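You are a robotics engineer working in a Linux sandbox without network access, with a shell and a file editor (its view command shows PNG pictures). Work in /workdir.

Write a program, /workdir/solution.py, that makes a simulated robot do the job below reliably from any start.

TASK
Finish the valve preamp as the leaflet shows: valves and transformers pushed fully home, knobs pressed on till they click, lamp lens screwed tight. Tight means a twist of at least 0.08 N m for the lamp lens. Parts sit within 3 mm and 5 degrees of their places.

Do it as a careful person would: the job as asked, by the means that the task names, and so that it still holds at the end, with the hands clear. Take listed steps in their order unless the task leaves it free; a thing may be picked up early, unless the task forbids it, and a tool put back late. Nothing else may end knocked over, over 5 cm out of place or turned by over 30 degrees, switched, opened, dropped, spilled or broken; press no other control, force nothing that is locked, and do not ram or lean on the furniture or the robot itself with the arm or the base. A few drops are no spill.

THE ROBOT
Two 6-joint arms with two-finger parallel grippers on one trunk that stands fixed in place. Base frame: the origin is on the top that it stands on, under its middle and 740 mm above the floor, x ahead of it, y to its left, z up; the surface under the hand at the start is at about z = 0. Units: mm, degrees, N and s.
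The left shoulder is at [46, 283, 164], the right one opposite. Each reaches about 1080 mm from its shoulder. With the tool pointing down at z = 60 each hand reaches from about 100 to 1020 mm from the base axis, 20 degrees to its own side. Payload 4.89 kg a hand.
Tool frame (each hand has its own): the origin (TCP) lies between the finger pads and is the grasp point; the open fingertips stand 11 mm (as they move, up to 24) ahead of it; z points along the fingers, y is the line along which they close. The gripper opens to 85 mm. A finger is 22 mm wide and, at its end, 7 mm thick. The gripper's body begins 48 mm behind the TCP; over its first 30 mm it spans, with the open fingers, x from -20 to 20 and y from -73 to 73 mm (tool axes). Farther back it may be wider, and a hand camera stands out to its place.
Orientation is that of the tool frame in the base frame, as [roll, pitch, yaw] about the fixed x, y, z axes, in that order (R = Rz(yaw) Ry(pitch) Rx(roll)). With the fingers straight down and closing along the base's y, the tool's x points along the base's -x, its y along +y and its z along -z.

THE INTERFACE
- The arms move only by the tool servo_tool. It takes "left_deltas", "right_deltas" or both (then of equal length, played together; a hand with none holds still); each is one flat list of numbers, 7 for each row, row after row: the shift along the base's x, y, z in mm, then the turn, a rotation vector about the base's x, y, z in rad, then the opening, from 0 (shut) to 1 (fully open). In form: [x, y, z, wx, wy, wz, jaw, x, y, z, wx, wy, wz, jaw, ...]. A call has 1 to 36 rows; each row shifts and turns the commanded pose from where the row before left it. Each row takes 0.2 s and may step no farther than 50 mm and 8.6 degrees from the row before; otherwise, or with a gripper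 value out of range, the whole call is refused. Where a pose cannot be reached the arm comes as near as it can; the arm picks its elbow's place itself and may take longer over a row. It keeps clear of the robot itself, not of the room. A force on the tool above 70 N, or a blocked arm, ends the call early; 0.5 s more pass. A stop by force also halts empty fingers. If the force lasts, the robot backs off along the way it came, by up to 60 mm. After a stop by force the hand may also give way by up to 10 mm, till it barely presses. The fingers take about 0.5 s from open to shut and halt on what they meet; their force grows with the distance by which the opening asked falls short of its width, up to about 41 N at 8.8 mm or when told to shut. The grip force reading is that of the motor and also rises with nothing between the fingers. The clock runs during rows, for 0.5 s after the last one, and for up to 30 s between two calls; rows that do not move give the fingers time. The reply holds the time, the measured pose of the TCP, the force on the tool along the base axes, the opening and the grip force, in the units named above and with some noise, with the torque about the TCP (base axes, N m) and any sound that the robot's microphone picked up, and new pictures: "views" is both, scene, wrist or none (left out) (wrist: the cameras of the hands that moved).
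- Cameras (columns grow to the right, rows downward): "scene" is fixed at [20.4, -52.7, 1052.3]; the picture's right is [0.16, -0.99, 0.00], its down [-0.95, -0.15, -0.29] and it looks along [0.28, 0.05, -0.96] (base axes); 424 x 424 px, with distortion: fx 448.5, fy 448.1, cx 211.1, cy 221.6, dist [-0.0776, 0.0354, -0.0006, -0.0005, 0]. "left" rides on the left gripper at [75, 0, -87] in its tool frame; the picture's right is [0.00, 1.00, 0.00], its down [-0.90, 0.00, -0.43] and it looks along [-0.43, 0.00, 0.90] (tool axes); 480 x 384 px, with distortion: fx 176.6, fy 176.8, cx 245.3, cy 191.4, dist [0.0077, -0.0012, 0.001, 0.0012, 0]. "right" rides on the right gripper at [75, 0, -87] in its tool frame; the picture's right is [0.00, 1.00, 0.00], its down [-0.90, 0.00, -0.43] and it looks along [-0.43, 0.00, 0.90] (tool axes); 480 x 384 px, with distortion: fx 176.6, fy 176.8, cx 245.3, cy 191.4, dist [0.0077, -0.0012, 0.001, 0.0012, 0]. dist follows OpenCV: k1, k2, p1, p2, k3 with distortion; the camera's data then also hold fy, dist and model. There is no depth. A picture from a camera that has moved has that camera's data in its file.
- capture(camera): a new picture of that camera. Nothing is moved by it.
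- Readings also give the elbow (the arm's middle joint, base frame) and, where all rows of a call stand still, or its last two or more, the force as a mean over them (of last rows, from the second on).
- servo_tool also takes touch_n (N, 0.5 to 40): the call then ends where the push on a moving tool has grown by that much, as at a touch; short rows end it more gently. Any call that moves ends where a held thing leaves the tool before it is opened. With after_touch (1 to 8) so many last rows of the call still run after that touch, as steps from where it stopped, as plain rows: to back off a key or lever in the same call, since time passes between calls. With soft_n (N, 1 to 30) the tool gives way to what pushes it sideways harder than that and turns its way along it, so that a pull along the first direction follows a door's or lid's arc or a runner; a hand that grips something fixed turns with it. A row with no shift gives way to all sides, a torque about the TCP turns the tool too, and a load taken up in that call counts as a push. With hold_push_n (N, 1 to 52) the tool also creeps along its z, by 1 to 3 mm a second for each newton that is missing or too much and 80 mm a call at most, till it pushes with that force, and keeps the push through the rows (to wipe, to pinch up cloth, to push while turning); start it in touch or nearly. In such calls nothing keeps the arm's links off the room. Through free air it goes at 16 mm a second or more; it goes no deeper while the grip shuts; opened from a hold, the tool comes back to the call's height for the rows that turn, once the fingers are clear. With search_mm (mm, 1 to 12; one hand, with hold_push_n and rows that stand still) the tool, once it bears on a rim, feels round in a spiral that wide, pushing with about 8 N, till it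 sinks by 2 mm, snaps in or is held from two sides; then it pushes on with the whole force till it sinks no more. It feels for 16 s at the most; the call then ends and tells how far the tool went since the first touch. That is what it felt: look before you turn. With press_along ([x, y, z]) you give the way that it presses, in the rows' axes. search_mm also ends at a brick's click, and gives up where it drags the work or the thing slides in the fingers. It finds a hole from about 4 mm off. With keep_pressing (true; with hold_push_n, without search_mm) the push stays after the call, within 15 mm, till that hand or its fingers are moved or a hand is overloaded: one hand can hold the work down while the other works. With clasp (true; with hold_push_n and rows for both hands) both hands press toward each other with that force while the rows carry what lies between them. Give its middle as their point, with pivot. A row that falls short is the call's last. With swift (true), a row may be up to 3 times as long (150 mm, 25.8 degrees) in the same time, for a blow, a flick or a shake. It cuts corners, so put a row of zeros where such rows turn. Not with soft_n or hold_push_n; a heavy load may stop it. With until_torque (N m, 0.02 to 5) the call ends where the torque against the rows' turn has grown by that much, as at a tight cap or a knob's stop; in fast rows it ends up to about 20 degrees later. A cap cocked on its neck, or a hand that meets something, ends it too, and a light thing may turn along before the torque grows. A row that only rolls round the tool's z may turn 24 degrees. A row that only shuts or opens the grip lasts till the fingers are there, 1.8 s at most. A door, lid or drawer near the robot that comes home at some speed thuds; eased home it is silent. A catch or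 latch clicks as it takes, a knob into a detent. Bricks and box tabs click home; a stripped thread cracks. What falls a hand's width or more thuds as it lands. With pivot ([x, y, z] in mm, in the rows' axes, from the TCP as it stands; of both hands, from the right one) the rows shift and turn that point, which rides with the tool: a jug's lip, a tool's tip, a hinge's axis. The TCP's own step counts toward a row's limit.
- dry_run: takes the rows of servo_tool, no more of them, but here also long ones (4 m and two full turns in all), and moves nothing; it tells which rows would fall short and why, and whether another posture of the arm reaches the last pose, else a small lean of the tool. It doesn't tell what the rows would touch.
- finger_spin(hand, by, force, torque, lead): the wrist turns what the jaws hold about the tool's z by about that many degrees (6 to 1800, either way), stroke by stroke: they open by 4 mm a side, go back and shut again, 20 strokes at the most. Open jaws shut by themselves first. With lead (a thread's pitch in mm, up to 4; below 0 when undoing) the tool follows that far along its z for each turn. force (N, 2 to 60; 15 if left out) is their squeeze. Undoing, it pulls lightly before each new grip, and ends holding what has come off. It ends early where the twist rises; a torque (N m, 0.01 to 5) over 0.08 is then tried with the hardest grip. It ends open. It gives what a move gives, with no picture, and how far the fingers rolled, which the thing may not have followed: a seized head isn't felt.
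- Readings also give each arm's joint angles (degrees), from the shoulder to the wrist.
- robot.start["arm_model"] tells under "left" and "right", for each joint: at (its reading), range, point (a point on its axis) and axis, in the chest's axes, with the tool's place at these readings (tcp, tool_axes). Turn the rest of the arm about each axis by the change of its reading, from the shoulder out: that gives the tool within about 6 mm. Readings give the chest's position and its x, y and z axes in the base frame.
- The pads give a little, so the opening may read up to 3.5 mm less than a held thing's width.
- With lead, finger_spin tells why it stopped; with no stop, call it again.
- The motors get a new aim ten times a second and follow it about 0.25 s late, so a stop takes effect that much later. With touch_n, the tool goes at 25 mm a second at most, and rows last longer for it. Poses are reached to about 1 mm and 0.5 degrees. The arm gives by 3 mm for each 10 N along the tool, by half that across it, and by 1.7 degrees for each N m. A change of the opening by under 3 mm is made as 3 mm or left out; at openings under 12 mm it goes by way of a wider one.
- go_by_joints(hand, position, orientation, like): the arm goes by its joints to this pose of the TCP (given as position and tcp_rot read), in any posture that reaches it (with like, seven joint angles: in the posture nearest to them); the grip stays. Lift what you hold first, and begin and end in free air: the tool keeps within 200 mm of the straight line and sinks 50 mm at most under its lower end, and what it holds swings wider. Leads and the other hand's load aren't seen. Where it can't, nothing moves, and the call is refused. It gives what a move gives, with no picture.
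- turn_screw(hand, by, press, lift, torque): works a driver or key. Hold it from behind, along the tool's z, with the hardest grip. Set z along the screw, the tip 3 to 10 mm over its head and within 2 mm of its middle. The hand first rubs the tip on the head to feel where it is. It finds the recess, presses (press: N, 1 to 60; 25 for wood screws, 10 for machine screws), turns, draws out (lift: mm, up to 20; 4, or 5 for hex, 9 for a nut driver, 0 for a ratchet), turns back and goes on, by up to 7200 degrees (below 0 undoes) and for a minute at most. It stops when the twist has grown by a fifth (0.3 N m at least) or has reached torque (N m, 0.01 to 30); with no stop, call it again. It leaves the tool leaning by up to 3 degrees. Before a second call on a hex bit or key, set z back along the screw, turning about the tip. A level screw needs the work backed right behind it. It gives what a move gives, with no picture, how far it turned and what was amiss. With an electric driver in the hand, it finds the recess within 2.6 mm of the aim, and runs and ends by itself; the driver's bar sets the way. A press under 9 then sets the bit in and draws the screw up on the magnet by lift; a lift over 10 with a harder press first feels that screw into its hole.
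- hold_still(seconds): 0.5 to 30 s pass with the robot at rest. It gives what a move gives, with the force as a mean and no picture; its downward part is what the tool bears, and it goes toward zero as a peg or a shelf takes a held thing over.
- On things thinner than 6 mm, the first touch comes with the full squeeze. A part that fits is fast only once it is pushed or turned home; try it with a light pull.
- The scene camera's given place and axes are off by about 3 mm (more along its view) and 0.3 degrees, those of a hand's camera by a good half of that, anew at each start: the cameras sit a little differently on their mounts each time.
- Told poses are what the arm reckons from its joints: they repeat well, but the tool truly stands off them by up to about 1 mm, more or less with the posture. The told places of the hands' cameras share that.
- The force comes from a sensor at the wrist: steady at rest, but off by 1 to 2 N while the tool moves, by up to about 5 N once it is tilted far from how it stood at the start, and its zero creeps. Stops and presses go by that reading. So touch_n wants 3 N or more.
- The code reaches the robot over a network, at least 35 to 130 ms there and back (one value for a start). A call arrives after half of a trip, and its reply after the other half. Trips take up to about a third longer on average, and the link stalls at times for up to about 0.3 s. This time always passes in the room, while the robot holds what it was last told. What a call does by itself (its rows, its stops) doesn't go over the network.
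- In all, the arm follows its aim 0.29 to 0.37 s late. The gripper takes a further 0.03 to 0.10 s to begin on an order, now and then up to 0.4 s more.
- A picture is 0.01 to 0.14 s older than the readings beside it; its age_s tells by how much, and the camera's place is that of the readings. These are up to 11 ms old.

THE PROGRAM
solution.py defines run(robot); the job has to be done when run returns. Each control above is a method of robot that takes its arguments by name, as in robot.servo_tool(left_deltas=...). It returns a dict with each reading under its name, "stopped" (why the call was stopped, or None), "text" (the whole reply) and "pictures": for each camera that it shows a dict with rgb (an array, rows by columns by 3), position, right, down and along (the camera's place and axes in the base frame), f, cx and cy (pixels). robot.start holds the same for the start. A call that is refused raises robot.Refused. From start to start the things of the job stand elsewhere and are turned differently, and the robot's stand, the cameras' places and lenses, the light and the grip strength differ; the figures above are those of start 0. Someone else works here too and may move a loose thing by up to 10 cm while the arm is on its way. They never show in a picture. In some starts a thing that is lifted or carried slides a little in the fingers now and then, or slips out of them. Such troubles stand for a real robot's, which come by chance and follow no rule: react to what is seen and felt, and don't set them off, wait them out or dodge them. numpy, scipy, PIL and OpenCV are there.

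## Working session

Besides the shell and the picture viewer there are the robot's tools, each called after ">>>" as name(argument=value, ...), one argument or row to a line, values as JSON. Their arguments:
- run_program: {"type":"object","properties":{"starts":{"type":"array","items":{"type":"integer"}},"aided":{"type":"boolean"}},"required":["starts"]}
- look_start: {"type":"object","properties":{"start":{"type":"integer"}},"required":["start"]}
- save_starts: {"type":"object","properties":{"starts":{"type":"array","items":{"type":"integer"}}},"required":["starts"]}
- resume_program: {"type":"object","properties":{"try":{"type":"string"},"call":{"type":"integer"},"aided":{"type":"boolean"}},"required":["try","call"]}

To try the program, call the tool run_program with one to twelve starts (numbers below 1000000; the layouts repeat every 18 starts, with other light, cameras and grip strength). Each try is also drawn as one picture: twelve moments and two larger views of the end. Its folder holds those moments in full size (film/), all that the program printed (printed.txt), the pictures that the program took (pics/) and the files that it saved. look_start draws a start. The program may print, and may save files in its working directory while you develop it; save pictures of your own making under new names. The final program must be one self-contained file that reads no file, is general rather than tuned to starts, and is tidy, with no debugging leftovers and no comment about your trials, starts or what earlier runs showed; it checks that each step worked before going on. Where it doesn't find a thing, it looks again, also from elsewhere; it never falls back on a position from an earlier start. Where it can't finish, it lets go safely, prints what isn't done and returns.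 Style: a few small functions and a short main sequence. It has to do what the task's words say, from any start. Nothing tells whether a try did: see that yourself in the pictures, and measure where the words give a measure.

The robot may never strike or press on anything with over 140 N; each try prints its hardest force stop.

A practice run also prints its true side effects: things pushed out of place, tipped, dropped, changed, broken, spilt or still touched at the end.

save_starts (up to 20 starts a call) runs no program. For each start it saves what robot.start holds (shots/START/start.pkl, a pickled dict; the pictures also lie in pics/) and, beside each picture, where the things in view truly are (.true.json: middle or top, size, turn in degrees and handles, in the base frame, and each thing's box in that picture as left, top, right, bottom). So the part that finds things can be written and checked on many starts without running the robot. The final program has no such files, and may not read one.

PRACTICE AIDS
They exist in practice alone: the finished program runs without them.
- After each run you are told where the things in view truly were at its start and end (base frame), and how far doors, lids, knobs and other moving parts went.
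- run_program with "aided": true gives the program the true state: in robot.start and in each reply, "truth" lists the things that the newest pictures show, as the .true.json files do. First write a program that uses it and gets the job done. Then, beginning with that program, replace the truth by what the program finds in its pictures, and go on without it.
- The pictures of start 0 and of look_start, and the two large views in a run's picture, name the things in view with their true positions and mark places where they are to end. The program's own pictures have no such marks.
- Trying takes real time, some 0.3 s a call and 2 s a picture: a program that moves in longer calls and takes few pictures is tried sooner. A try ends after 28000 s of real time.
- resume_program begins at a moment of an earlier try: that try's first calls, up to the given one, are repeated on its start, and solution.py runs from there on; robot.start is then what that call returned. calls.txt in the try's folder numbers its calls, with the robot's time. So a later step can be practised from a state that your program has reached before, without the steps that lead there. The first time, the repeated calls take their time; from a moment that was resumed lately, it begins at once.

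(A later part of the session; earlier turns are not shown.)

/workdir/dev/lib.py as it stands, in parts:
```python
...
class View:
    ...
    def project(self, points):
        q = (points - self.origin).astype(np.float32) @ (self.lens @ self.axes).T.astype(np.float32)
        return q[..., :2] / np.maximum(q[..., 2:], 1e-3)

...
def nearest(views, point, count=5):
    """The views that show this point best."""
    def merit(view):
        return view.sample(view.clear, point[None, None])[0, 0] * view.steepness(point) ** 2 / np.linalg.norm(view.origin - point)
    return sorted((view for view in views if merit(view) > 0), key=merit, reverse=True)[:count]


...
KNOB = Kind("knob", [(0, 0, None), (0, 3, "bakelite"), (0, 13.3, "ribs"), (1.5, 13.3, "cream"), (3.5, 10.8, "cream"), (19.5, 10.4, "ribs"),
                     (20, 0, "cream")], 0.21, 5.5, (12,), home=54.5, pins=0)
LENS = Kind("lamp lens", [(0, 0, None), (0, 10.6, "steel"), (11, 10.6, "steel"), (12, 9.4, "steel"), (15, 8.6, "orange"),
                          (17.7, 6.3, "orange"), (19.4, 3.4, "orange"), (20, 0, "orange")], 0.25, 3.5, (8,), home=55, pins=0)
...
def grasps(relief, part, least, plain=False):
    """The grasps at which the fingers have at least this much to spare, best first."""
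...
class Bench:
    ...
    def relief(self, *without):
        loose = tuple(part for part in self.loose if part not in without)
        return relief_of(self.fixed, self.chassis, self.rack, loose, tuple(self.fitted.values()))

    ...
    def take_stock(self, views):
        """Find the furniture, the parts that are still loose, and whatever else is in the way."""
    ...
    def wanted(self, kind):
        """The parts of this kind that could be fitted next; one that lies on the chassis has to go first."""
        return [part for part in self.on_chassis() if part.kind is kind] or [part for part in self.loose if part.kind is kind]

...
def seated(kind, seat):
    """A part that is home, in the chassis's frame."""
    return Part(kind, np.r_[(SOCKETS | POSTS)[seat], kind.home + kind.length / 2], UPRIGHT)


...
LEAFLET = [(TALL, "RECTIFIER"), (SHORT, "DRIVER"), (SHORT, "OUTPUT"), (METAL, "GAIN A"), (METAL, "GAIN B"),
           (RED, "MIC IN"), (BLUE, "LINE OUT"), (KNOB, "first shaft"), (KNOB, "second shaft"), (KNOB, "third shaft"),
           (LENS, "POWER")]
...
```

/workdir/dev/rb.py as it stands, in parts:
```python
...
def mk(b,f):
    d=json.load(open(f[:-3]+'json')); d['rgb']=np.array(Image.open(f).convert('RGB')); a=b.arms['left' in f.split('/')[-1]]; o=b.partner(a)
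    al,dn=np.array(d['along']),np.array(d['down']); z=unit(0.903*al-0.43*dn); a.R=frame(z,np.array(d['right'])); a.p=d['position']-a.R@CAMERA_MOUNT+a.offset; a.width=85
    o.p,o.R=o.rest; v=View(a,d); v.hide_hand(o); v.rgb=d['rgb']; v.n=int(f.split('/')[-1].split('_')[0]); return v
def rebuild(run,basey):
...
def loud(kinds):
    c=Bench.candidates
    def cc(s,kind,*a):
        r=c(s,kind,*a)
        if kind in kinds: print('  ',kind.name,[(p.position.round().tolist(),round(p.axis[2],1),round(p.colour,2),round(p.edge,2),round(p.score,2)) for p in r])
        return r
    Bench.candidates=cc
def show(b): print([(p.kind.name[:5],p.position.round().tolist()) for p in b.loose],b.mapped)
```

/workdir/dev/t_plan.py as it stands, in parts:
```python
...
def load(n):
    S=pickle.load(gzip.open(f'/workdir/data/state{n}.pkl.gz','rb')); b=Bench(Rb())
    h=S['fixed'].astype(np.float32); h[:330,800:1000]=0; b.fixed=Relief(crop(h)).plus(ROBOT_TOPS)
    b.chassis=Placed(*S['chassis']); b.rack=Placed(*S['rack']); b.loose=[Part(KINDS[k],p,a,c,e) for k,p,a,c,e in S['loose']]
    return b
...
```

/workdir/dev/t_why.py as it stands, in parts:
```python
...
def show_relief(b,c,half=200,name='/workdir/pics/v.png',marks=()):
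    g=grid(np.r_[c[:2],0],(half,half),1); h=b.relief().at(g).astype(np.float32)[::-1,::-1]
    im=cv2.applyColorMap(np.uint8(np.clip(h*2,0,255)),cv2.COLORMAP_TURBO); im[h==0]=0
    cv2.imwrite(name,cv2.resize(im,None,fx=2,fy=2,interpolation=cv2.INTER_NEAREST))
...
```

>>> run_program(
  starts=[118,119,120,121,122,123,124,125,127,128,134,135],
  aided=false,
)

```text
start 118: the program ran to its end; ended at 2206 s after 1027 calls; force stops 0; side effects: none; picture: runs/045_start118/film.png
truly, at the start (base frame, mm): tall glass valve middle [585.0, -214.0, 20.0], turned -124.0 degrees; short glass valve middle [283.0, -109.0, 19.0], turned -99.0 degrees; short glass valve middle [169.0, 77.0, 16.0], turned 117.0 degrees; metal valve middle [175.0, -150.0, 15.0], turned 67.0 degrees; metal valve middle [292.0, -228.0, 16.0], turned -102.0 degrees; transformer module middle [369.0, 24.0, 17.0], turned -179.0 degrees; control knob middle [270.0, 12.0, 12.0], turned 35.0 degrees; control knob middle [231.0, -165.0, 10.0], turned 162.0 degrees; lamp lens middle [198.0, -13.0, 10.0], turned 15.0 degrees; leaflet middle [634.0, -500.0, 133.0], turned -90.0 degrees; leaflet middle [634.0, 90.0, 133.0], turned -90.0 degrees; tweeter middle [470.0, -275.0, 12.0], turned -90.0 degrees; felt block middle [470.0, -365.0, 13.0], turned -90.0 degrees; woofer middle [380.0, -275.0, 19.0], turned -90.0 degrees; preamp chassis middle [350.0, 205.0, 52.0], turned -90.0 degrees; crossover board middle [380.0, -365.0, 14.0], turned -90.0 degrees
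truly, at the end (base frame, mm): tall glass valve middle [405.0, 235.0, 94.0], turned -179.0 degrees; short glass valve middle [405.0, 168.0, 80.0], turned 135.0 degrees; short glass valve middle [405.0, 101.0, 80.0], turned 135.0 degrees; transformer module middle [342.0, 309.0, 67.0], turned -90.0 degrees; metal valve middle [342.0, 240.0, 71.0], turned 90.0 degrees; metal valve middle [342.0, 170.0, 71.0], turned -180.0 degrees; transformer module middle [342.0, 101.0, 72.0], turned 135.0 degrees; control knob middle [290.0, 170.0, 65.0], turned -87.0 degrees; control knob middle [290.0, 240.0, 65.0], turned 37.0 degrees; control knob middle [290.0, 309.0, 65.0], turned -93.0 degrees; leaflet middle [634.0, -500.0, 133.0], turned -90.0 degrees; speaker cabinet middle [341.0, -500.0, 50.0], turned -90.0 degrees; felt block middle [470.0, -365.0, 13.0], turned -90.0 degrees; crossover board middle [380.0, -365.0, 14.0], turned -90.0 degrees; baffle board middle [390.0, -670.0, 27.0], turned -90.0 degrees; thumb nut middle [285.0, -390.0, 7.0], turned 90.0 degrees
Setback: the right arm was stopped: stopped in row 3 (right hand): the held thing left the tool; the commanded pose is now the measured one

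start 119: the program ran to its end; ended at 2254 s after 1015 calls; force stops 0; side effects: none; picture: runs/045_start119/film.png
truly, at the start (base frame, mm): tall glass valve middle [71.0, -140.0, 20.0], turned 151.0 degrees; short glass valve middle [281.0, -31.0, 19.0], turned -107.0 degrees; short glass valve middle [352.0, 25.0, 15.0], turned 70.0 degrees; transformer module middle [403.0, -95.0, 35.0], turned -90.0 degrees; metal valve middle [219.0, -224.0, 16.0], turned -35.0 degrees; metal valve middle [559.0, -150.0, 16.0], turned -152.0 degrees; transformer module middle [407.0, -212.0, 17.0], turned 5.0 degrees; control knob middle [164.0, -128.0, 10.0], turned -165.0 degrees; control knob middle [124.0, -25.0, 10.0], turned -121.0 degrees; control knob middle [263.0, -97.0, 14.0], turned -147.0 degrees; lamp lens middle [481.0, 28.0, 10.0], turned -155.0 degrees; leaflet middle [619.0, 77.0, 133.0], turned -92.0 degrees; leaflet middle [634.0, -500.0, 133.0], turned -90.0 degrees; felt block middle [470.0, -365.0, 13.0], turned -90.0 degrees; tweeter middle [470.0, -275.0, 12.0], turned -90.0 degrees; crossover board middle [380.0, -365.0, 14.0], turned -90.0 degrees
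truly, at the end (base frame, mm): tall glass valve middle [405.0, 235.0, 94.0], turned 180.0 degrees; short glass valve middle [405.0, 168.0, 80.0], turned -180.0 degrees; short glass valve middle [405.0, 101.0, 80.0], turned 135.0 degrees; transformer module middle [342.0, 309.0, 67.0], turned 0.0 degrees; metal valve middle [342.0, 240.0, 71.0], turned -90.0 degrees; metal valve middle [342.0, 170.0, 71.0], turned -90.0 degrees; transformer module middle [342.0, 101.0, 72.0], turned 135.0 degrees; control knob middle [290.0, 240.0, 65.0], turned -60.0 degrees; control knob middle [290.0, 170.0, 65.0], turned 104.0 degrees; control knob middle [290.0, 309.0, 65.0], turned -46.0 degrees; lamp lens middle [290.0, 101.0, 65.0], turned -98.0 degrees; leaflet middle [634.0, -500.0, 133.0], turned -90.0 degrees; speaker cabinet middle [341.0, -500.0, 50.0], turned -90.0 degrees; felt block middle [470.0, -365.0, 13.0], turned -90.0 degrees; crossover board middle [380.0, -365.0, 14.0], turned -90.0 degrees; baffle board middle [390.0, -670.0, 27.0], turned -90.0 degrees
Setback: the right arm fell short

start 120: the program ran to its end; ended at 2212 s after 994 calls; force stops 0; side effects: none; picture: runs/045_start120/film.png
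truly, at the start (base frame, mm): tall glass valve middle [592.0, -82.0, 20.0], turned 144.0 degrees; short glass valve middle [139.0, 164.0, 16.0], turned 177.0 degrees; short glass valve middle [403.0, 65.0, 48.0], turned -90.0 degrees; transformer module middle [445.0, -121.0, 18.0], turned -104.0 degrees; metal valve middle [505.0, 116.0, 15.0], turned 45.0 degrees; metal valve middle [109.0, -83.0, 15.0], turned 165.0 degrees; transformer module middle [261.0, -103.0, 20.0], turned -155.0 degrees; control knob middle [45.0, 114.0, 10.0], turned 142.0 degrees; control knob middle [100.0, 2.0, 10.0], turned -48.0 degrees; control knob middle [266.0, 41.0, 14.0], turned -35.0 degrees; lamp lens middle [224.0, 121.0, 10.0], turned 151.0 degrees; leaflet middle [634.0, 190.0, 133.0], turned -90.0 degrees; leaflet middle [634.0, -400.0, 133.0], turned -90.0 degrees; tweeter middle [470.0, -175.0, 12.0], turned -90.0 degrees; felt block middle [470.0, -265.0, 13.0], turned -90.0 degrees; preamp chassis middle [350.0, 305.0, 52.0], turned -90.0 degrees
truly, at the end (base frame, mm): tall glass valve middle [405.0, 335.0, 94.0], turned -134.0 degrees; short glass valve middle [405.0, 201.0, 80.0], turned 135.0 degrees; short glass valve middle [405.0, 268.0, 80.0], turned 90.0 degrees; transformer module middle [342.0, 409.0, 67.0], turned -135.0 degrees; metal valve middle [342.0, 270.0, 71.0], turned -135.0 degrees; metal valve middle [342.0, 340.0, 71.0], turned -91.0 degrees; transformer module middle [342.0, 201.0, 72.0], turned 1.0 degrees; control knob middle [290.0, 340.0, 65.0], turned -112.0 degrees; control knob middle [290.0, 270.0, 65.0], turned 132.0 degrees; control knob middle [290.0, 409.0, 65.0], turned 70.0 degrees; lamp lens middle [290.0, 201.0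, 65.0], turned -67.0 degrees; leaflet middle [634.0, -400.0, 133.0], turned -90.0 degrees; baffle board middle [390.0, -570.0, 27.0], turned -90.0 degrees; speaker cabinet middle [341.0, -400.0, 50.0], turned -90.0 degrees; baffle rest middle [369.0, -570.0, 11.0], turned -90.0 degrees; felt block middle [470.0, -265.0, 13.0], turned -90.0 degrees

start 121: the program ran to its end; ended at 2598 s after 1197 calls; force stops 0; side effects: none; picture: runs/045_start121/film.png
truly, at the start (base frame, mm): tall glass valve middle [465.0, -95.0, 62.0], turned -90.0 degrees; short glass valve middle [341.0, -95.0, 48.0], turned -90.0 degrees; short glass valve middle [250.0, -64.0, 19.0], turned 81.0 degrees; transformer module middle [486.0, 24.0, 17.0], turned -180.0 degrees; metal valve middle [433.0, -257.0, 15.0], turned 8.0 degrees; metal valve middle [371.0, -218.0, 15.0], turned -90.0 degrees; transformer module middle [565.0, -214.0, 17.0], turned 98.0 degrees; control knob middle [94.0, -73.0, 10.0], turned 172.0 degrees; control knob middle [163.0, -243.0, 10.0], turned 92.0 degrees; lamp lens middle [485.0, -212.0, 10.0], turned -53.0 degrees; leaflet middle [632.0, 84.0, 133.0], turned -89.0 degrees; tweeter middle [470.0, -275.0, 12.0], turned -90.0 degrees; felt block middle [470.0, -365.0, 13.0], turned -90.0 degrees; woofer middle [380.0, -275.0, 19.0], turned -90.0 degrees; crossover board middle [380.0, -365.0, 14.0], turned -90.0 degrees; leaflet middle [634.0, -500.0, 133.0], turned -90.0 degrees
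truly, at the end (base frame, mm): short glass valve middle [405.0, 168.0, 80.0], turned 45.0 degrees; short glass valve middle [405.0, 101.0, 80.0], turned 135.0 degrees; metal valve middle [342.0, 240.0, 71.0], turned 0.0 degrees; metal valve middle [342.0, 170.0, 71.0], turned 180.0 degrees; transformer module middle [342.0, 101.0, 72.0], turned -135.0 degrees; control knob middle [290.0, 309.0, 65.0], turned -129.0 degrees; control knob middle [290.0, 240.0, 65.0], turned 96.0 degrees; control knob middle [290.0, 170.0, 65.0], turned -11.0 degrees; lamp lens middle [290.0, 101.0, 65.0], turned 81.0 degrees; leaflet middle [634.0, -500.0, 133.0], turned -90.0 degrees; speaker cabinet middle [341.0, -500.0, 50.0], turned -90.0 degrees; felt block middle [470.0, -365.0, 13.0], turned -90.0 degrees; crossover board middle [380.0, -365.0, 14.0], turned -90.0 degrees; baffle board middle [390.0, -670.0, 27.0], turned -90.0 degrees; thumb nut middle [285.0, -390.0, 7.0], turned 90.0 degrees; tweeter middle [470.0, -275.0, 12.0], turned -90.0 degrees
Setback: the metal valve did not come into the right hand
Setback: the blue transformer slipped out of the left hand
Setback: the blue transformer seems to have moved

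start 122: the program ran to its end; ended at 2208 s after 993 calls; force stops 0; side effects: none; picture: runs/045_start122/film.png
truly, at the start (base frame, mm): tall glass valve middle [465.0, -95.0, 62.0], turned -90.0 degrees; short glass valve middle [161.0, -163.0, 16.0], turned -63.0 degrees; short glass valve middle [283.0, -102.0, 19.0], turned 107.0 degrees; transformer module middle [403.0, -95.0, 35.0], turned -90.0 degrees; metal valve middle [681.0, -195.0, 16.0], turned -60.0 degrees; metal valve middle [148.0, -58.0, 15.0], turned -107.0 degrees; transformer module middle [480.0, 31.0, 17.0], turned -166.0 degrees; control knob middle [368.0, 16.0, 10.0], turned 113.0 degrees; control knob middle [203.0, -226.0, 10.0], turned -119.0 degrees; control knob middle [371.0, -205.0, 10.0], turned -62.0 degrees; lamp lens middle [161.0, 41.0, 10.0], turned -41.0 degrees; leaflet middle [634.0, 90.0, 133.0], turned -90.0 degrees; tweeter middle [470.0, -275.0, 12.0], turned -90.0 degrees; woofer middle [380.0, -275.0, 19.0], turned -90.0 degrees; felt block middle [470.0, -365.0, 13.0], turned -90.0 degrees; crossover board middle [380.0, -365.0, 14.0], turned -90.0 degrees
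truly, at the end (base frame, mm): tall glass valve middle [405.0, 235.0, 94.0], turned -1.0 degrees; short glass valve middle [405.0, 101.0, 80.0], turned -135.0 degrees; short glass valve middle [405.0, 168.0, 80.0], turned -135.0 degrees; transformer module middle [342.0, 309.0, 67.0], turned 0.0 degrees; metal valve middle [342.0, 170.0, 71.0], turned -45.0 degrees; metal valve middle [342.0, 240.0, 71.0], turned 135.0 degrees; transformer module middle [342.0, 101.0, 72.0], turned 135.0 degrees; control knob middle [290.0, 240.0, 65.0], turned 22.0 degrees; control knob middle [290.0, 170.0, 65.0], turned 135.0 degrees; control knob middle [290.0, 309.0, 65.0], turned 28.0 degrees; lamp lens middle [290.0, 101.0, 65.0], turned 101.0 degrees; leaflet middle [634.0, -500.0, 133.0], turned -90.0 degrees; speaker cabinet middle [341.0, -500.0, 50.0], turned -90.0 degrees; felt block middle [470.0, -365.0, 13.0], turned -90.0 degrees; crossover board middle [380.0, -365.0, 14.0], turned -90.0 degrees; baffle board middle [390.0, -670.0, 27.0], turned -90.0 degrees
Setback: the tall glass valve did not find its seat

start 123: the program ran to its end; ended at 3339 s after 1778 calls; force stops 0; side effects: none; picture: runs/045_start123/film.png
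truly, at the start (base frame, mm): tall glass valve middle [210.0, -101.0, 20.0], turned -141.0 degrees; short glass valve middle [277.0, 72.0, 15.0], turned 115.0 degrees; short glass valve middle [490.0, 80.0, 16.0], turned 61.0 degrees; transformer module middle [128.0, 140.0, 17.0], turned 16.0 degrees; metal valve middle [285.0, -107.0, 19.0], turned -6.0 degrees; metal valve middle [599.0, -119.0, 16.0], turned 95.0 degrees; transformer module middle [509.0, -171.0, 17.0], turned 77.0 degrees; control knob middle [123.0, 68.0, 10.0], turned -156.0 degrees; control knob middle [164.0, 0.0, 10.0], turned -79.0 degrees; control knob middle [115.0, -143.0, 10.0], turned 150.0 degrees; lamp lens middle [298.0, -178.0, 10.0], turned 73.0 degrees; leaflet middle [634.0, 140.0, 133.0], turned -90.0 degrees; tweeter middle [470.0, -225.0, 12.0], turned -90.0 degrees; felt block middle [470.0, -315.0, 13.0], turned -90.0 degrees; woofer middle [380.0, -225.0, 19.0], turned -90.0 degrees; leaflet middle [634.0, -450.0, 133.0], turned -90.0 degrees
truly, at the end (base frame, mm): tall glass valve middle [405.0, 285.0, 94.0], turned -180.0 degrees; short glass valve middle [405.0, 151.0, 80.0], turned -135.0 degrees; short glass valve middle [405.0, 218.0, 80.0], turned -180.0 degrees; transformer module middle [342.0, 359.0, 67.0], turned 89.0 degrees; metal valve middle [342.0, 290.0, 71.0], turned 90.0 degrees; metal valve middle [342.0, 220.0, 71.0], turned -90.0 degrees; transformer module middle [342.0, 151.0, 72.0], turned -46.0 degrees; control knob middle [290.0, 290.0, 65.0], turned -52.0 degrees; control knob middle [290.0, 359.0, 65.0], turned 27.0 degrees; control knob middle [290.0, 220.0, 65.0], turned -87.0 degrees; lamp lens middle [252.0, -153.0, 10.0],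 turned 0.0 degrees; leaflet middle [634.0, -450.0, 133.0], turned -90.0 degrees; speaker cabinet middle [341.0, -450.0, 50.0], turned -90.0 degrees; baffle board middle [390.0, -620.0, 27.0], turned -90.0 degrees; felt block middle [470.0, -315.0, 13.0], turned -90.0 degrees; baffle rest middle [369.0, -620.0, 11.0], turned -90.0 degrees
Setback: the knob slipped out of the right hand
Setback: the lamp lens slipped out of the right hand
Setback: there is no way to get at a lamp lens
Setback: there is no way to get at a lamp lens
Setback: there is no way to get at a lamp lens
Setback: the lamp lens is not where it was
Setback: there is no way to get at a lamp lens
Setback: there is no way to get at a lamp lens
Setback: the lamp lens is not where it was
Setback: there is no way to get at a lamp lens
Setback: there is no way to get at a lamp lens
Not done: lamp lens (POWER)

start 124: the program ran to its end; ended at 2550 s after 1108 calls; force stops 0; side effects: none; picture: runs/045_start124/film.png
truly, at the start (base frame, mm): tall glass valve middle [554.0, -160.0, 20.0], turned -57.0 degrees; short glass valve middle [284.0, 45.0, 19.0], turned 90.0 degrees; short glass valve middle [194.0, 117.0, 15.0], turned 99.0 degrees; transformer module middle [497.0, 107.0, 17.0], turned 160.0 degrees; metal valve middle [116.0, -95.0, 15.0], turned 114.0 degrees; metal valve middle [433.0, -200.0, 15.0], turned 131.0 degrees; transformer module middle [98.0, 85.0, 17.0], turned -3.0 degrees; control knob middle [377.0, 63.0, 10.0], turned 36.0 degrees; control knob middle [252.0, -31.0, 14.0], turned -173.0 degrees; control knob middle [244.0, -249.0, 10.0], turned -32.0 degrees; lamp lens middle [186.0, -88.0, 10.0], turned -173.0 degrees; leaflet middle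 [634.0, 140.0, 133.0], turned -90.0 degrees; preamp chassis middle [350.0, 255.0, 52.0], turned -90.0 degrees; tweeter middle [471.0, -226.0, 12.0], turned -87.0 degrees; woofer middle [380.0, -225.0, 19.0], turned -90.0 degrees; valve rack middle [370.0, -45.0, 10.0], turned -90.0 degrees
truly, at the end (base frame, mm): tall glass valve middle [405.0, 285.0, 94.0], turned 90.0 degrees; short glass valve middle [405.0, 151.0, 80.0], turned 135.0 degrees; short glass valve middle [405.0, 218.0, 80.0], turned -180.0 degrees; transformer module middle [342.0, 359.0, 67.0], turned 90.0 degrees; metal valve middle [342.0, 290.0, 71.0], turned 90.0 degrees; metal valve middle [342.0, 220.0, 71.0], turned -135.0 degrees; transformer module middle [342.0, 151.0, 72.0], turned 135.0 degrees; control knob middle [290.0, 290.0, 65.0], turned 111.0 degrees; control knob middle [290.0, 220.0, 65.0], turned 74.0 degrees; control knob middle [290.0, 359.0, 65.0], turned -77.0 degrees; lamp lens middle [290.0, 151.0, 65.0], turned -36.0 degrees; leaflet middle [634.0, -450.0, 133.0], turned -90.0 degrees; speaker cabinet middle [341.0, -450.0, 50.0], turned -90.0 degrees; baffle board middle [390.0, -620.0, 27.0], turned -90.0 degrees; felt block middle [470.0, -315.0, 13.0], turned -90.0 degrees; baffle rest middle [369.0, -620.0, 11.0], turned -90.0 degrees
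Setback: the knob seems to have moved

start 125: the program ran to its end; ended at 2233 s after 1001 calls; force stops 0; side effects: none; picture: runs/045_start125/film.png
truly, at the start (base frame, mm): tall glass valve middle [465.0, 5.0, 62.0], turned -90.0 degrees; short glass valve middle [388.0, 124.0, 16.0], turned 93.0 degrees; transformer module middle [123.0, -86.0, 17.0], turned 40.0 degrees; metal valve middle [608.0, -62.0, 16.0], turned 29.0 degrees; metal valve middle [109.0, 55.0, 16.0], turned -173.0 degrees; transformer module middle [262.0, 40.0, 22.0], turned 174.0 degrees; control knob middle [527.0, -90.0, 10.0], turned 152.0 degrees; control knob middle [208.0, 14.0, 10.0], turned 164.0 degrees; control knob middle [485.0, 118.0, 10.0], turned 90.0 degrees; tweeter middle [470.0, -175.0, 12.0], turned -90.0 degrees; woofer middle [380.0, -175.0, 19.0], turned -90.0 degrees; felt block middle [470.0, -265.0, 13.0], turned -90.0 degrees; leaflet middle [623.0, 204.0, 133.0], turned -90.0 degrees; valve rack middle [370.0, 5.0, 10.0], turned -90.0 degrees; leaflet middle [634.0, -400.0, 133.0], turned -90.0 degrees; crossover board middle [380.0, -265.0, 14.0], turned -90.0 degrees
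truly, at the end (base frame, mm): tall glass valve middle [405.0, 335.0, 94.0], turned 91.0 degrees; short glass valve middle [405.0, 268.0, 80.0], turned -179.0 degrees; short glass valve middle [405.0, 201.0, 80.0], turned 135.0 degrees; transformer module middle [342.0, 409.0, 67.0], turned -45.0 degrees; metal valve middle [342.0, 270.0, 71.0], turned -90.0 degrees; metal valve middle [342.0, 340.0, 71.0], turned 135.0 degrees; transformer module middle [342.0, 201.0, 72.0], turned -89.0 degrees; control knob middle [290.0, 340.0, 65.0], turned -148.0 degrees; control knob middle [290.0, 270.0, 65.0], turned -92.0 degrees; control knob middle [290.0, 409.0, 65.0], turned 165.0 degrees; lamp lens middle [290.0, 201.0, 65.0], turned -32.0 degrees; leaflet middle [634.0, -400.0, 133.0], turned -90.0 degrees; baffle board middle [390.0, -570.0, 27.0], turned -90.0 degrees; speaker cabinet middle [341.0, -400.0, 50.0], turned -90.0 degrees; baffle rest middle [369.0, -570.0, 11.0], turned -90.0 degrees; felt block middle [470.0, -265.0, 13.0], turned -90.0 degrees
Setback: the red transformer seems to have moved

start 127: the program ran to its end; ended at 2182 s after 966 calls; force stops 0; side effects: none; picture: runs/045_start127/film.png
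truly, at the start (base frame, mm): tall glass valve middle [465.0, 5.0, 62.0], turned -90.0 degrees; short glass valve middle [184.0, 205.0, 16.0], turned -74.0 degrees; short glass valve middle [318.0, 118.0, 16.0], turned 160.0 degrees; transformer module middle [437.0, -139.0, 18.0], turned -108.0 degrees; metal valve middle [80.0, 158.0, 15.0], turned 109.0 degrees; metal valve middle [574.0, -106.0, 16.0], turned -4.0 degrees; transformer module middle [158.0, -166.0, 17.0], turned 167.0 degrees; control knob middle [484.0, 211.0, 10.0], turned -138.0 degrees; control knob middle [272.0, 28.0, 14.0], turned -90.0 degrees; control knob middle [180.0, -83.0, 10.0], turned 117.0 degrees; lamp lens middle [299.0, -97.0, 13.0], turned -96.0 degrees; leaflet middle [628.0, 183.0, 133.0], turned -92.0 degrees; tweeter middle [470.0, -175.0, 12.0], turned -90.0 degrees; woofer middle [380.0, -175.0, 19.0], turned -90.0 degrees; felt block middle [470.0, -265.0, 13.0], turned -90.0 degrees; valve rack middle [370.0, 5.0, 10.0], turned -90.0 degrees
truly, at the end (base frame, mm): tall glass valve middle [405.0, 335.0, 94.0], turned 90.0 degrees; short glass valve middle [405.0, 268.0, 80.0], turned 179.0 degrees; short glass valve middle [405.0, 201.0, 80.0], turned 135.0 degrees; transformer module middle [342.0, 409.0, 67.0], turned 180.0 degrees; metal valve middle [342.0, 340.0, 71.0], turned -90.0 degrees; metal valve middle [342.0, 270.0, 71.0], turned 180.0 degrees; transformer module middle [342.0, 201.0, 72.0], turned 90.0 degrees; control knob middle [290.0, 340.0, 65.0], turned 176.0 degrees; control knob middle [290.0, 409.0, 65.0], turned -46.0 degrees; control knob middle [290.0, 270.0, 65.0], turned -144.0 degrees; lamp lens middle [290.0, 201.0, 65.0],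 turned 82.0 degrees; leaflet middle [634.0, -400.0, 133.0], turned -90.0 degrees; baffle board middle [390.0, -570.0, 27.0], turned -90.0 degrees; speaker cabinet middle [341.0, -400.0, 50.0], turned -90.0 degrees; baffle rest middle [369.0, -570.0, 11.0], turned -90.0 degrees; felt block middle [470.0, -265.0, 13.0], turned -90.0 degrees

start 128: the program ran to its end; ended at 2486 s after 1138 calls; force stops 0; side effects: none; picture: runs/045_start128/film.png
truly, at the start (base frame, mm): tall glass valve middle [415.0, -45.0, 62.0], turned -90.0 degrees; short glass valve middle [308.0, 76.0, 16.0], turned 72.0 degrees; metal valve middle [535.0, -162.0, 16.0], turned 14.0 degrees; transformer module middle [327.0, -165.0, 17.0], turned -98.0 degrees; control knob middle [430.0, 143.0, 10.0], turned -112.0 degrees; control knob middle [434.0, 65.0, 10.0], turned 132.0 degrees; leaflet middle [570.0, 170.0, 133.0], turned -90.0 degrees; leaflet middle [584.0, -450.0, 133.0], turned -90.0 degrees; tweeter middle [420.0, -225.0, 12.0], turned -90.0 degrees; felt block middle [420.0, -315.0, 13.0], turned -90.0 degrees; woofer middle [330.0, -225.0, 19.0], turned -90.0 degrees; crossover board middle [330.0, -315.0, 14.0], turned -90.0 degrees; preamp chassis middle [300.0, 255.0, 52.0], turned -90.0 degrees; port tube middle [245.0, -225.0, 18.0], turned -90.0 degrees; valve rack middle [320.0, -45.0, 10.0], turned -90.0 degrees; speaker cabinet middle [291.0, -450.0, 50.0], turned -90.0 degrees
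truly, at the end (base frame, mm): tall glass valve middle [355.0, 285.0, 94.0], turned 91.0 degrees; short glass valve middle [355.0, 218.0, 80.0], turned 180.0 degrees; short glass valve middle [355.0, 151.0, 80.0], turned 135.0 degrees; transformer module middle [292.0, 359.0, 67.0], turned -45.0 degrees; metal valve middle [292.0, 220.0, 71.0], turned -135.0 degrees; metal valve middle [292.0, 290.0, 71.0], turned -135.0 degrees; transformer module middle [292.0, 151.0, 72.0], turned -90.0 degrees; control knob middle [240.0, 290.0, 65.0], turned 143.0 degrees; control knob middle [240.0, 359.0, 65.0], turned 41.0 degrees; lamp lens middle [240.0, 151.0, 65.0], turned -20.0 degrees; leaflet middle [584.0, -450.0, 133.0], turned -90.0 degrees; speaker cabinet middle [291.0, -450.0, 50.0], turned -90.0 degrees; baffle board middle [340.0, -620.0, 27.0], turned -90.0 degrees; felt block middle [420.0, -315.0, 13.0], turned -90.0 degrees; baffle rest middle [319.0, -620.0, 11.0], turned -90.0 degrees; crossover board middle [330.0, -315.0, 14.0], turned -90.0 degrees
Setback: the left arm can't bring the knob to its seat

start 134: the program ran to its end; ended at 2690 s after 1205 calls; force stops 0; side effects: none; picture: runs/045_start134/film.png
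truly, at the start (base frame, mm): tall glass valve middle [630.0, -187.0, 20.0], turned 176.0 degrees; short glass valve middle [464.0, 24.0, 15.0], turned 179.0 degrees; short glass valve middle [128.0, -201.0, 16.0], turned -107.0 degrees; transformer module middle [358.0, 27.0, 17.0], turned 66.0 degrees; metal valve middle [128.0, 91.0, 16.0], turned 23.0 degrees; metal valve middle [285.0, -223.0, 15.0], turned 14.0 degrees; transformer module middle [257.0, -67.0, 21.0], turned 89.0 degrees; control knob middle [126.0, -7.0, 10.0], turned -176.0 degrees; control knob middle [178.0, -73.0, 10.0], turned -161.0 degrees; control knob middle [269.0, -174.0, 14.0], turned -105.0 degrees; lamp lens middle [522.0, -215.0, 10.0], turned -92.0 degrees; leaflet middle [631.0, 111.0, 133.0], turned -90.0 degrees; leaflet middle [634.0, -500.0, 133.0], turned -90.0 degrees; felt block middle [470.0, -365.0, 13.0], turned -90.0 degrees; preamp chassis middle [350.0, 205.0, 52.0], turned -90.0 degrees; tweeter middle [470.0, -275.0, 12.0], turned -90.0 degrees
truly, at the end (base frame, mm): tall glass valve middle [405.0, 235.0, 94.0], turned -180.0 degrees; short glass valve middle [405.0, 101.0, 80.0], turned 134.0 degrees; short glass valve middle [405.0, 168.0, 80.0], turned -135.0 degrees; transformer module middle [342.0, 309.0, 67.0], turned 90.0 degrees; metal valve middle [342.0, 240.0, 71.0], turned 90.0 degrees; metal valve middle [342.0, 170.0, 71.0], turned -180.0 degrees; transformer module middle [342.0, 101.0, 72.0], turned -45.0 degrees; control knob middle [290.0, 170.0, 65.0], turned 86.0 degrees; control knob middle [290.0, 240.0, 65.0], turned -57.0 degrees; control knob middle [290.0, 309.0, 65.0], turned 0.0 degrees; lamp lens middle [290.0, 101.0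, 65.0], turned 160.0 degrees; leaflet middle [634.0, -500.0, 133.0], turned -90.0 degrees; speaker cabinet middle [341.0, -500.0, 50.0], turned -90.0 degrees; felt block middle [470.0, -365.0, 13.0], turned -90.0 degrees; crossover board middle [380.0, -365.0, 14.0], turned -90.0 degrees; baffle board middle [390.0, -670.0, 27.0], turned -90.0 degrees
Setback: the knob slipped out of the right hand
Setback: the lamp lens seems to have moved

start 135: the program ran to its end; ended at 3939 s after 1959 calls; force stops 0; side effects: none; picture: runs/045_start135/film.png
truly, at the start (base frame, mm): tall glass valve middle [465.0, 5.0, 62.0], turned -90.0 degrees; short glass valve middle [343.0, -124.0, 15.0], turned -111.0 degrees; short glass valve middle [141.0, -42.0, 15.0], turned -176.0 degrees; transformer module middle [96.0, 72.0, 17.0], turned -175.0 degrees; metal valve middle [497.0, 141.0, 16.0], turned 20.0 degrees; metal valve middle [534.0, -65.0, 15.0], turned -106.0 degrees; transformer module middle [524.0, -115.0, 17.0], turned 178.0 degrees; control knob middle [270.0, -19.0, 14.0], turned 122.0 degrees; control knob middle [210.0, -59.0, 10.0], turned 162.0 degrees; control knob middle [232.0, -168.0, 10.0], turned 153.0 degrees; lamp lens middle [439.0, -113.0, 10.0], turned -21.0 degrees; leaflet middle [634.0, 190.0, 133.0], turned -90.0 degrees; tweeter middle [470.0, -175.0, 12.0], turned -90.0 degrees; felt block middle [470.0, -265.0, 13.0], turned -90.0 degrees; leaflet middle [634.0, -400.0, 133.0], turned -90.0 degrees; woofer middle [380.0, -175.0, 19.0], turned -90.0 degrees
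truly, at the end (base frame, mm): tall glass valve middle [405.0, 335.0, 94.0], turned 90.0 degrees; short glass valve middle [405.0, 201.0, 80.0], turned -179.0 degrees; short glass valve middle [405.0, 268.0, 80.0], turned -179.0 degrees; transformer module middle [342.0, 409.0, 67.0], turned -90.0 degrees; metal valve middle [342.0, 340.0, 71.0], turned 135.0 degrees; metal valve middle [342.0, 270.0, 71.0], turned 135.0 degrees; transformer module middle [342.0, 201.0, 72.0], turned 180.0 degrees; control knob middle [290.0, 409.0, 65.0], turned 151.0 degrees; control knob middle [290.0, 340.0, 65.0], turned -93.0 degrees; control knob middle [290.0, 270.0, 65.0], turned 38.0 degrees; lamp lens middle [396.0, -146.0, 10.0], turned -40.0 degrees; leaflet middle [634.0, -400.0, 133.0], turned -90.0 degrees; baffle board middle [390.0, -570.0, 27.0], turned -90.0 degrees; speaker cabinet middle [341.0, -400.0, 50.0], turned -90.0 degrees; baffle rest middle [369.0, -570.0, 11.0], turned -90.0 degrees; felt block middle [470.0, -265.0, 13.0], turned -90.0 degrees
Setback: the knob slipped out of the right hand
Setback: the lamp lens slipped out of the right hand
Setback: there is no way to get at a lamp lens
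Setback: there is no way to get at a lamp lens
Setback: there is no way to get at a lamp lens
Setback: there is no way to get at a lamp lens
Setback: there is no way to get at a lamp lens
Setback: there is no way to get at a lamp lens
Setback: there is no way to get at a lamp lens
Setback: there is no way to get at a lamp lens
Setback: there is no way to get at a lamp lens
Not done: lamp lens (POWER)
```

```bash
cd /workdir; cat > dev/t_lens.py <<'E'
from rb import *
from t_why import show_relief
run,q=sys.argv[1],np.array([float(sys.argv[2]),float(sys.argv[3]),10])
b,V,F=rebuild(run,420); b.take_stock(V); show(b); loud([LENS])
D=[json.load(open(f[:-3]+'json')) for f in F]; hi=[d['position'][2]>350 and abs(d['along'][2]+0.903)<0.02 for d in D]
starts=[k for k in range(36,len(F)-23) if all(hi[k:k+24]) and not hi[k-1]]
print([(F[k].split('/')[-1],np.round(D[k]['position']).tolist()) for k in range(starts[1]-6,len(F)) if not hi[k]][:40])
b.fitted={s:seated(kd,s) for kd,s in LEAFLET[:10]}; b.astray={KNOB,LENS}; b.loose=[]
k=starts[1]; V=[mk(b,f) for f in F[k:k+24]]; b.take_stock(V); show(b)
for a in b.arms: a.p,a.R=a.rest
for p in b.wanted(LENS): print(p.position,len(grasps(b.relief(p),p,1)))
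ims=[]
for v in nearest(V,q,2)+[mk(b,f) for f in F[k+24:k+27]]:
    u,w=v.project(q).astype(int); ims.append(np.pad(np.uint8(np.exp(v.log)-10),((60,60),(60,60),(0,0)))[w:w+120,u:u+120])
show_relief(b,q,90,f'/tmp/{run}.png')
Image.fromarray(np.concatenate([cv2.resize(i if i.shape==(120,120,3) else np.zeros((120,120,3),np.uint8),(362,362),interpolation=cv2.INTER_CUBIC) for i in ims[1:]]+[np.array(Image.open(f'/tmp/{run}.png'))],1)).save(f'/tmp/{run}_v.png')
pickle.dump((b.fixed.heights,b.rack,b.chassis,[(p.position,p.axes) for p in b.loose]),open(f'/tmp/{run}.pkl','wb'))
E
cd dev; (timeout 200 python t_lens.py 045_start123 252 -153 > /tmp/a.txt 2>&1 &) ; timeout 200 python t_lens.py 045_start135 396 -146 2>&1 | sed 's/np.float64//g'; sleep 3; sed 's/np.float64//g' /tmp/a.txt; python -c "
from PIL import Image; import numpy as np
Image.fromarray(np.concatenate([np.array(Image.open(f'/tmp/045_start{n}_v.png')) for n in (135,123)])).save('/workdir/pics/v.png')"
```

```text
[('tall ', [465.0, 6.0, 62.0]), ('blue ', [524.0, -114.0, 17.0]), ('red t', [95.0, 73.0, 16.0]), ('short', [343.0, -124.0, 15.0]), ('short', [141.0, -41.0, 13.0]), ('metal', [497.0, 141.0, 13.0]), ('metal', [534.0, -65.0, 12.0]), ('lamp ', [439.0, -113.0, 10.0]), ('knob', [269.0, -18.0, 14.0]), ('knob', [209.0, -58.0, 10.0]), ('knob', [232.0, -168.0, 10.0])] True
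[('1135_right.png', [162.0, 56.0, 150.0]), ('1142_right.png', [276.0, 386.0, 219.0]), ('1172_right.png', [436.0, -194.0, 180.0]), ('1175_right.png', [378.0, -57.0, 179.0]), ('1178_right.png', [520.0, -92.0, 180.0]), ('1190_right.png', [441.0, -37.0, 151.0]), ('1368_right.png', [338.0, -92.0, 180.0]), ('1371_right.png', [440.0, -219.0, 180.0]), ('1374_right.png', [456.0, -87.0, 181.0]), ('1462_right.png', [339.0, -90.0, 180.0]), ('1465_right.png', [439.0, -218.0, 180.0]), ('1468_right.png', [456.0, -86.0, 181.0]), ('1556_right.png', [336.0, -91.0, 180.0]), ('1559_right.png', [436.0, -217.0, 180.0]), ('1562_right.png', [454.0, -85.0, 181.0]), ('1650_right.png', [336.0, -90.0, 180.0]), ('1653_right.png', [437.0, -216.0, 180.0]), ('1656_right.png', [453.0, -85.0, 180.0]), ('1744_right.png', [338.0, -90.0, 181.0]), ('1747_right.png', [440.0, -219.0, 181.0]), ('1750_right.png', [456.0, -86.0, 180.0]), ('1838_right.png', [335.0, -90.0, 179.0]), ('1841_right.png', [437.0, -218.0, 180.0]), ('1844_right.png', [453.0, -85.0, 181.0]), ('1932_right.png', [338.0, -90.0, 181.0]), ('1935_right.png', [438.0, -218.0, 181.0]), ('1938_right.png', [454.0, -86.0, 180.0]), ('2026_right.png', [338.0, -91.0, 180.0]), ('2029_right.png', [439.0, -219.0, 180.0]), ('2032_right.png', [455.0, -86.0, 181.0])]
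   lamp lens [([396.0, -146.0, 11.0], (0.0), (0.34), (0.58), (0.38)), ([325.0, 436.0, 62.0], (0.0), (0.27), (0.48), (0.28))]
[('lamp ', [325.0, 436.0, 62.0])] True
[324.9  435.89  62.44] 0
[('blue ', [509.0, -170.0, 17.0]), ('red t', [128.0, 140.0, 16.0]), ('tall ', [210.0, -102.0, 19.0]), ('short', [490.0, 80.0, 15.0]), ('short', [279.0, 73.0, 16.0]), ('metal', [285.0, -108.0, 18.0]), ('metal', [599.0, -119.0, 14.0]), ('lamp ', [298.0, -177.0, 10.0]), ('knob', [163.0, -1.0, 10.0]), ('knob', [122.0, 68.0, 10.0]), ('knob', [114.0, -143.0, 10.0])] True
[('1035_right.png', [146.0, 37.0, 151.0]), ('1042_right.png', [278.0, 336.0, 220.0]), ('1073_right.png', [232.0, -127.0, 180.0]), ('1076_right.png', [375.0, -209.0, 180.0]), ('1079_right.png', [242.0, -239.0, 180.0]), ('1090_right.png', [298.0, -102.0, 152.0]), ('1430_right.png', [316.0, -268.0, 180.0]), ('1433_right.png', [389.0, -395.0, 181.0]), ('1436_right.png', [475.0, -272.0, 210.0]), ('1684_right.png', [317.0, -268.0, 180.0]), ('1687_right.png', [387.0, -395.0, 180.0]), ('1690_right.png', [474.0, -271.0, 211.0])]
   lamp lens []
[] False
```

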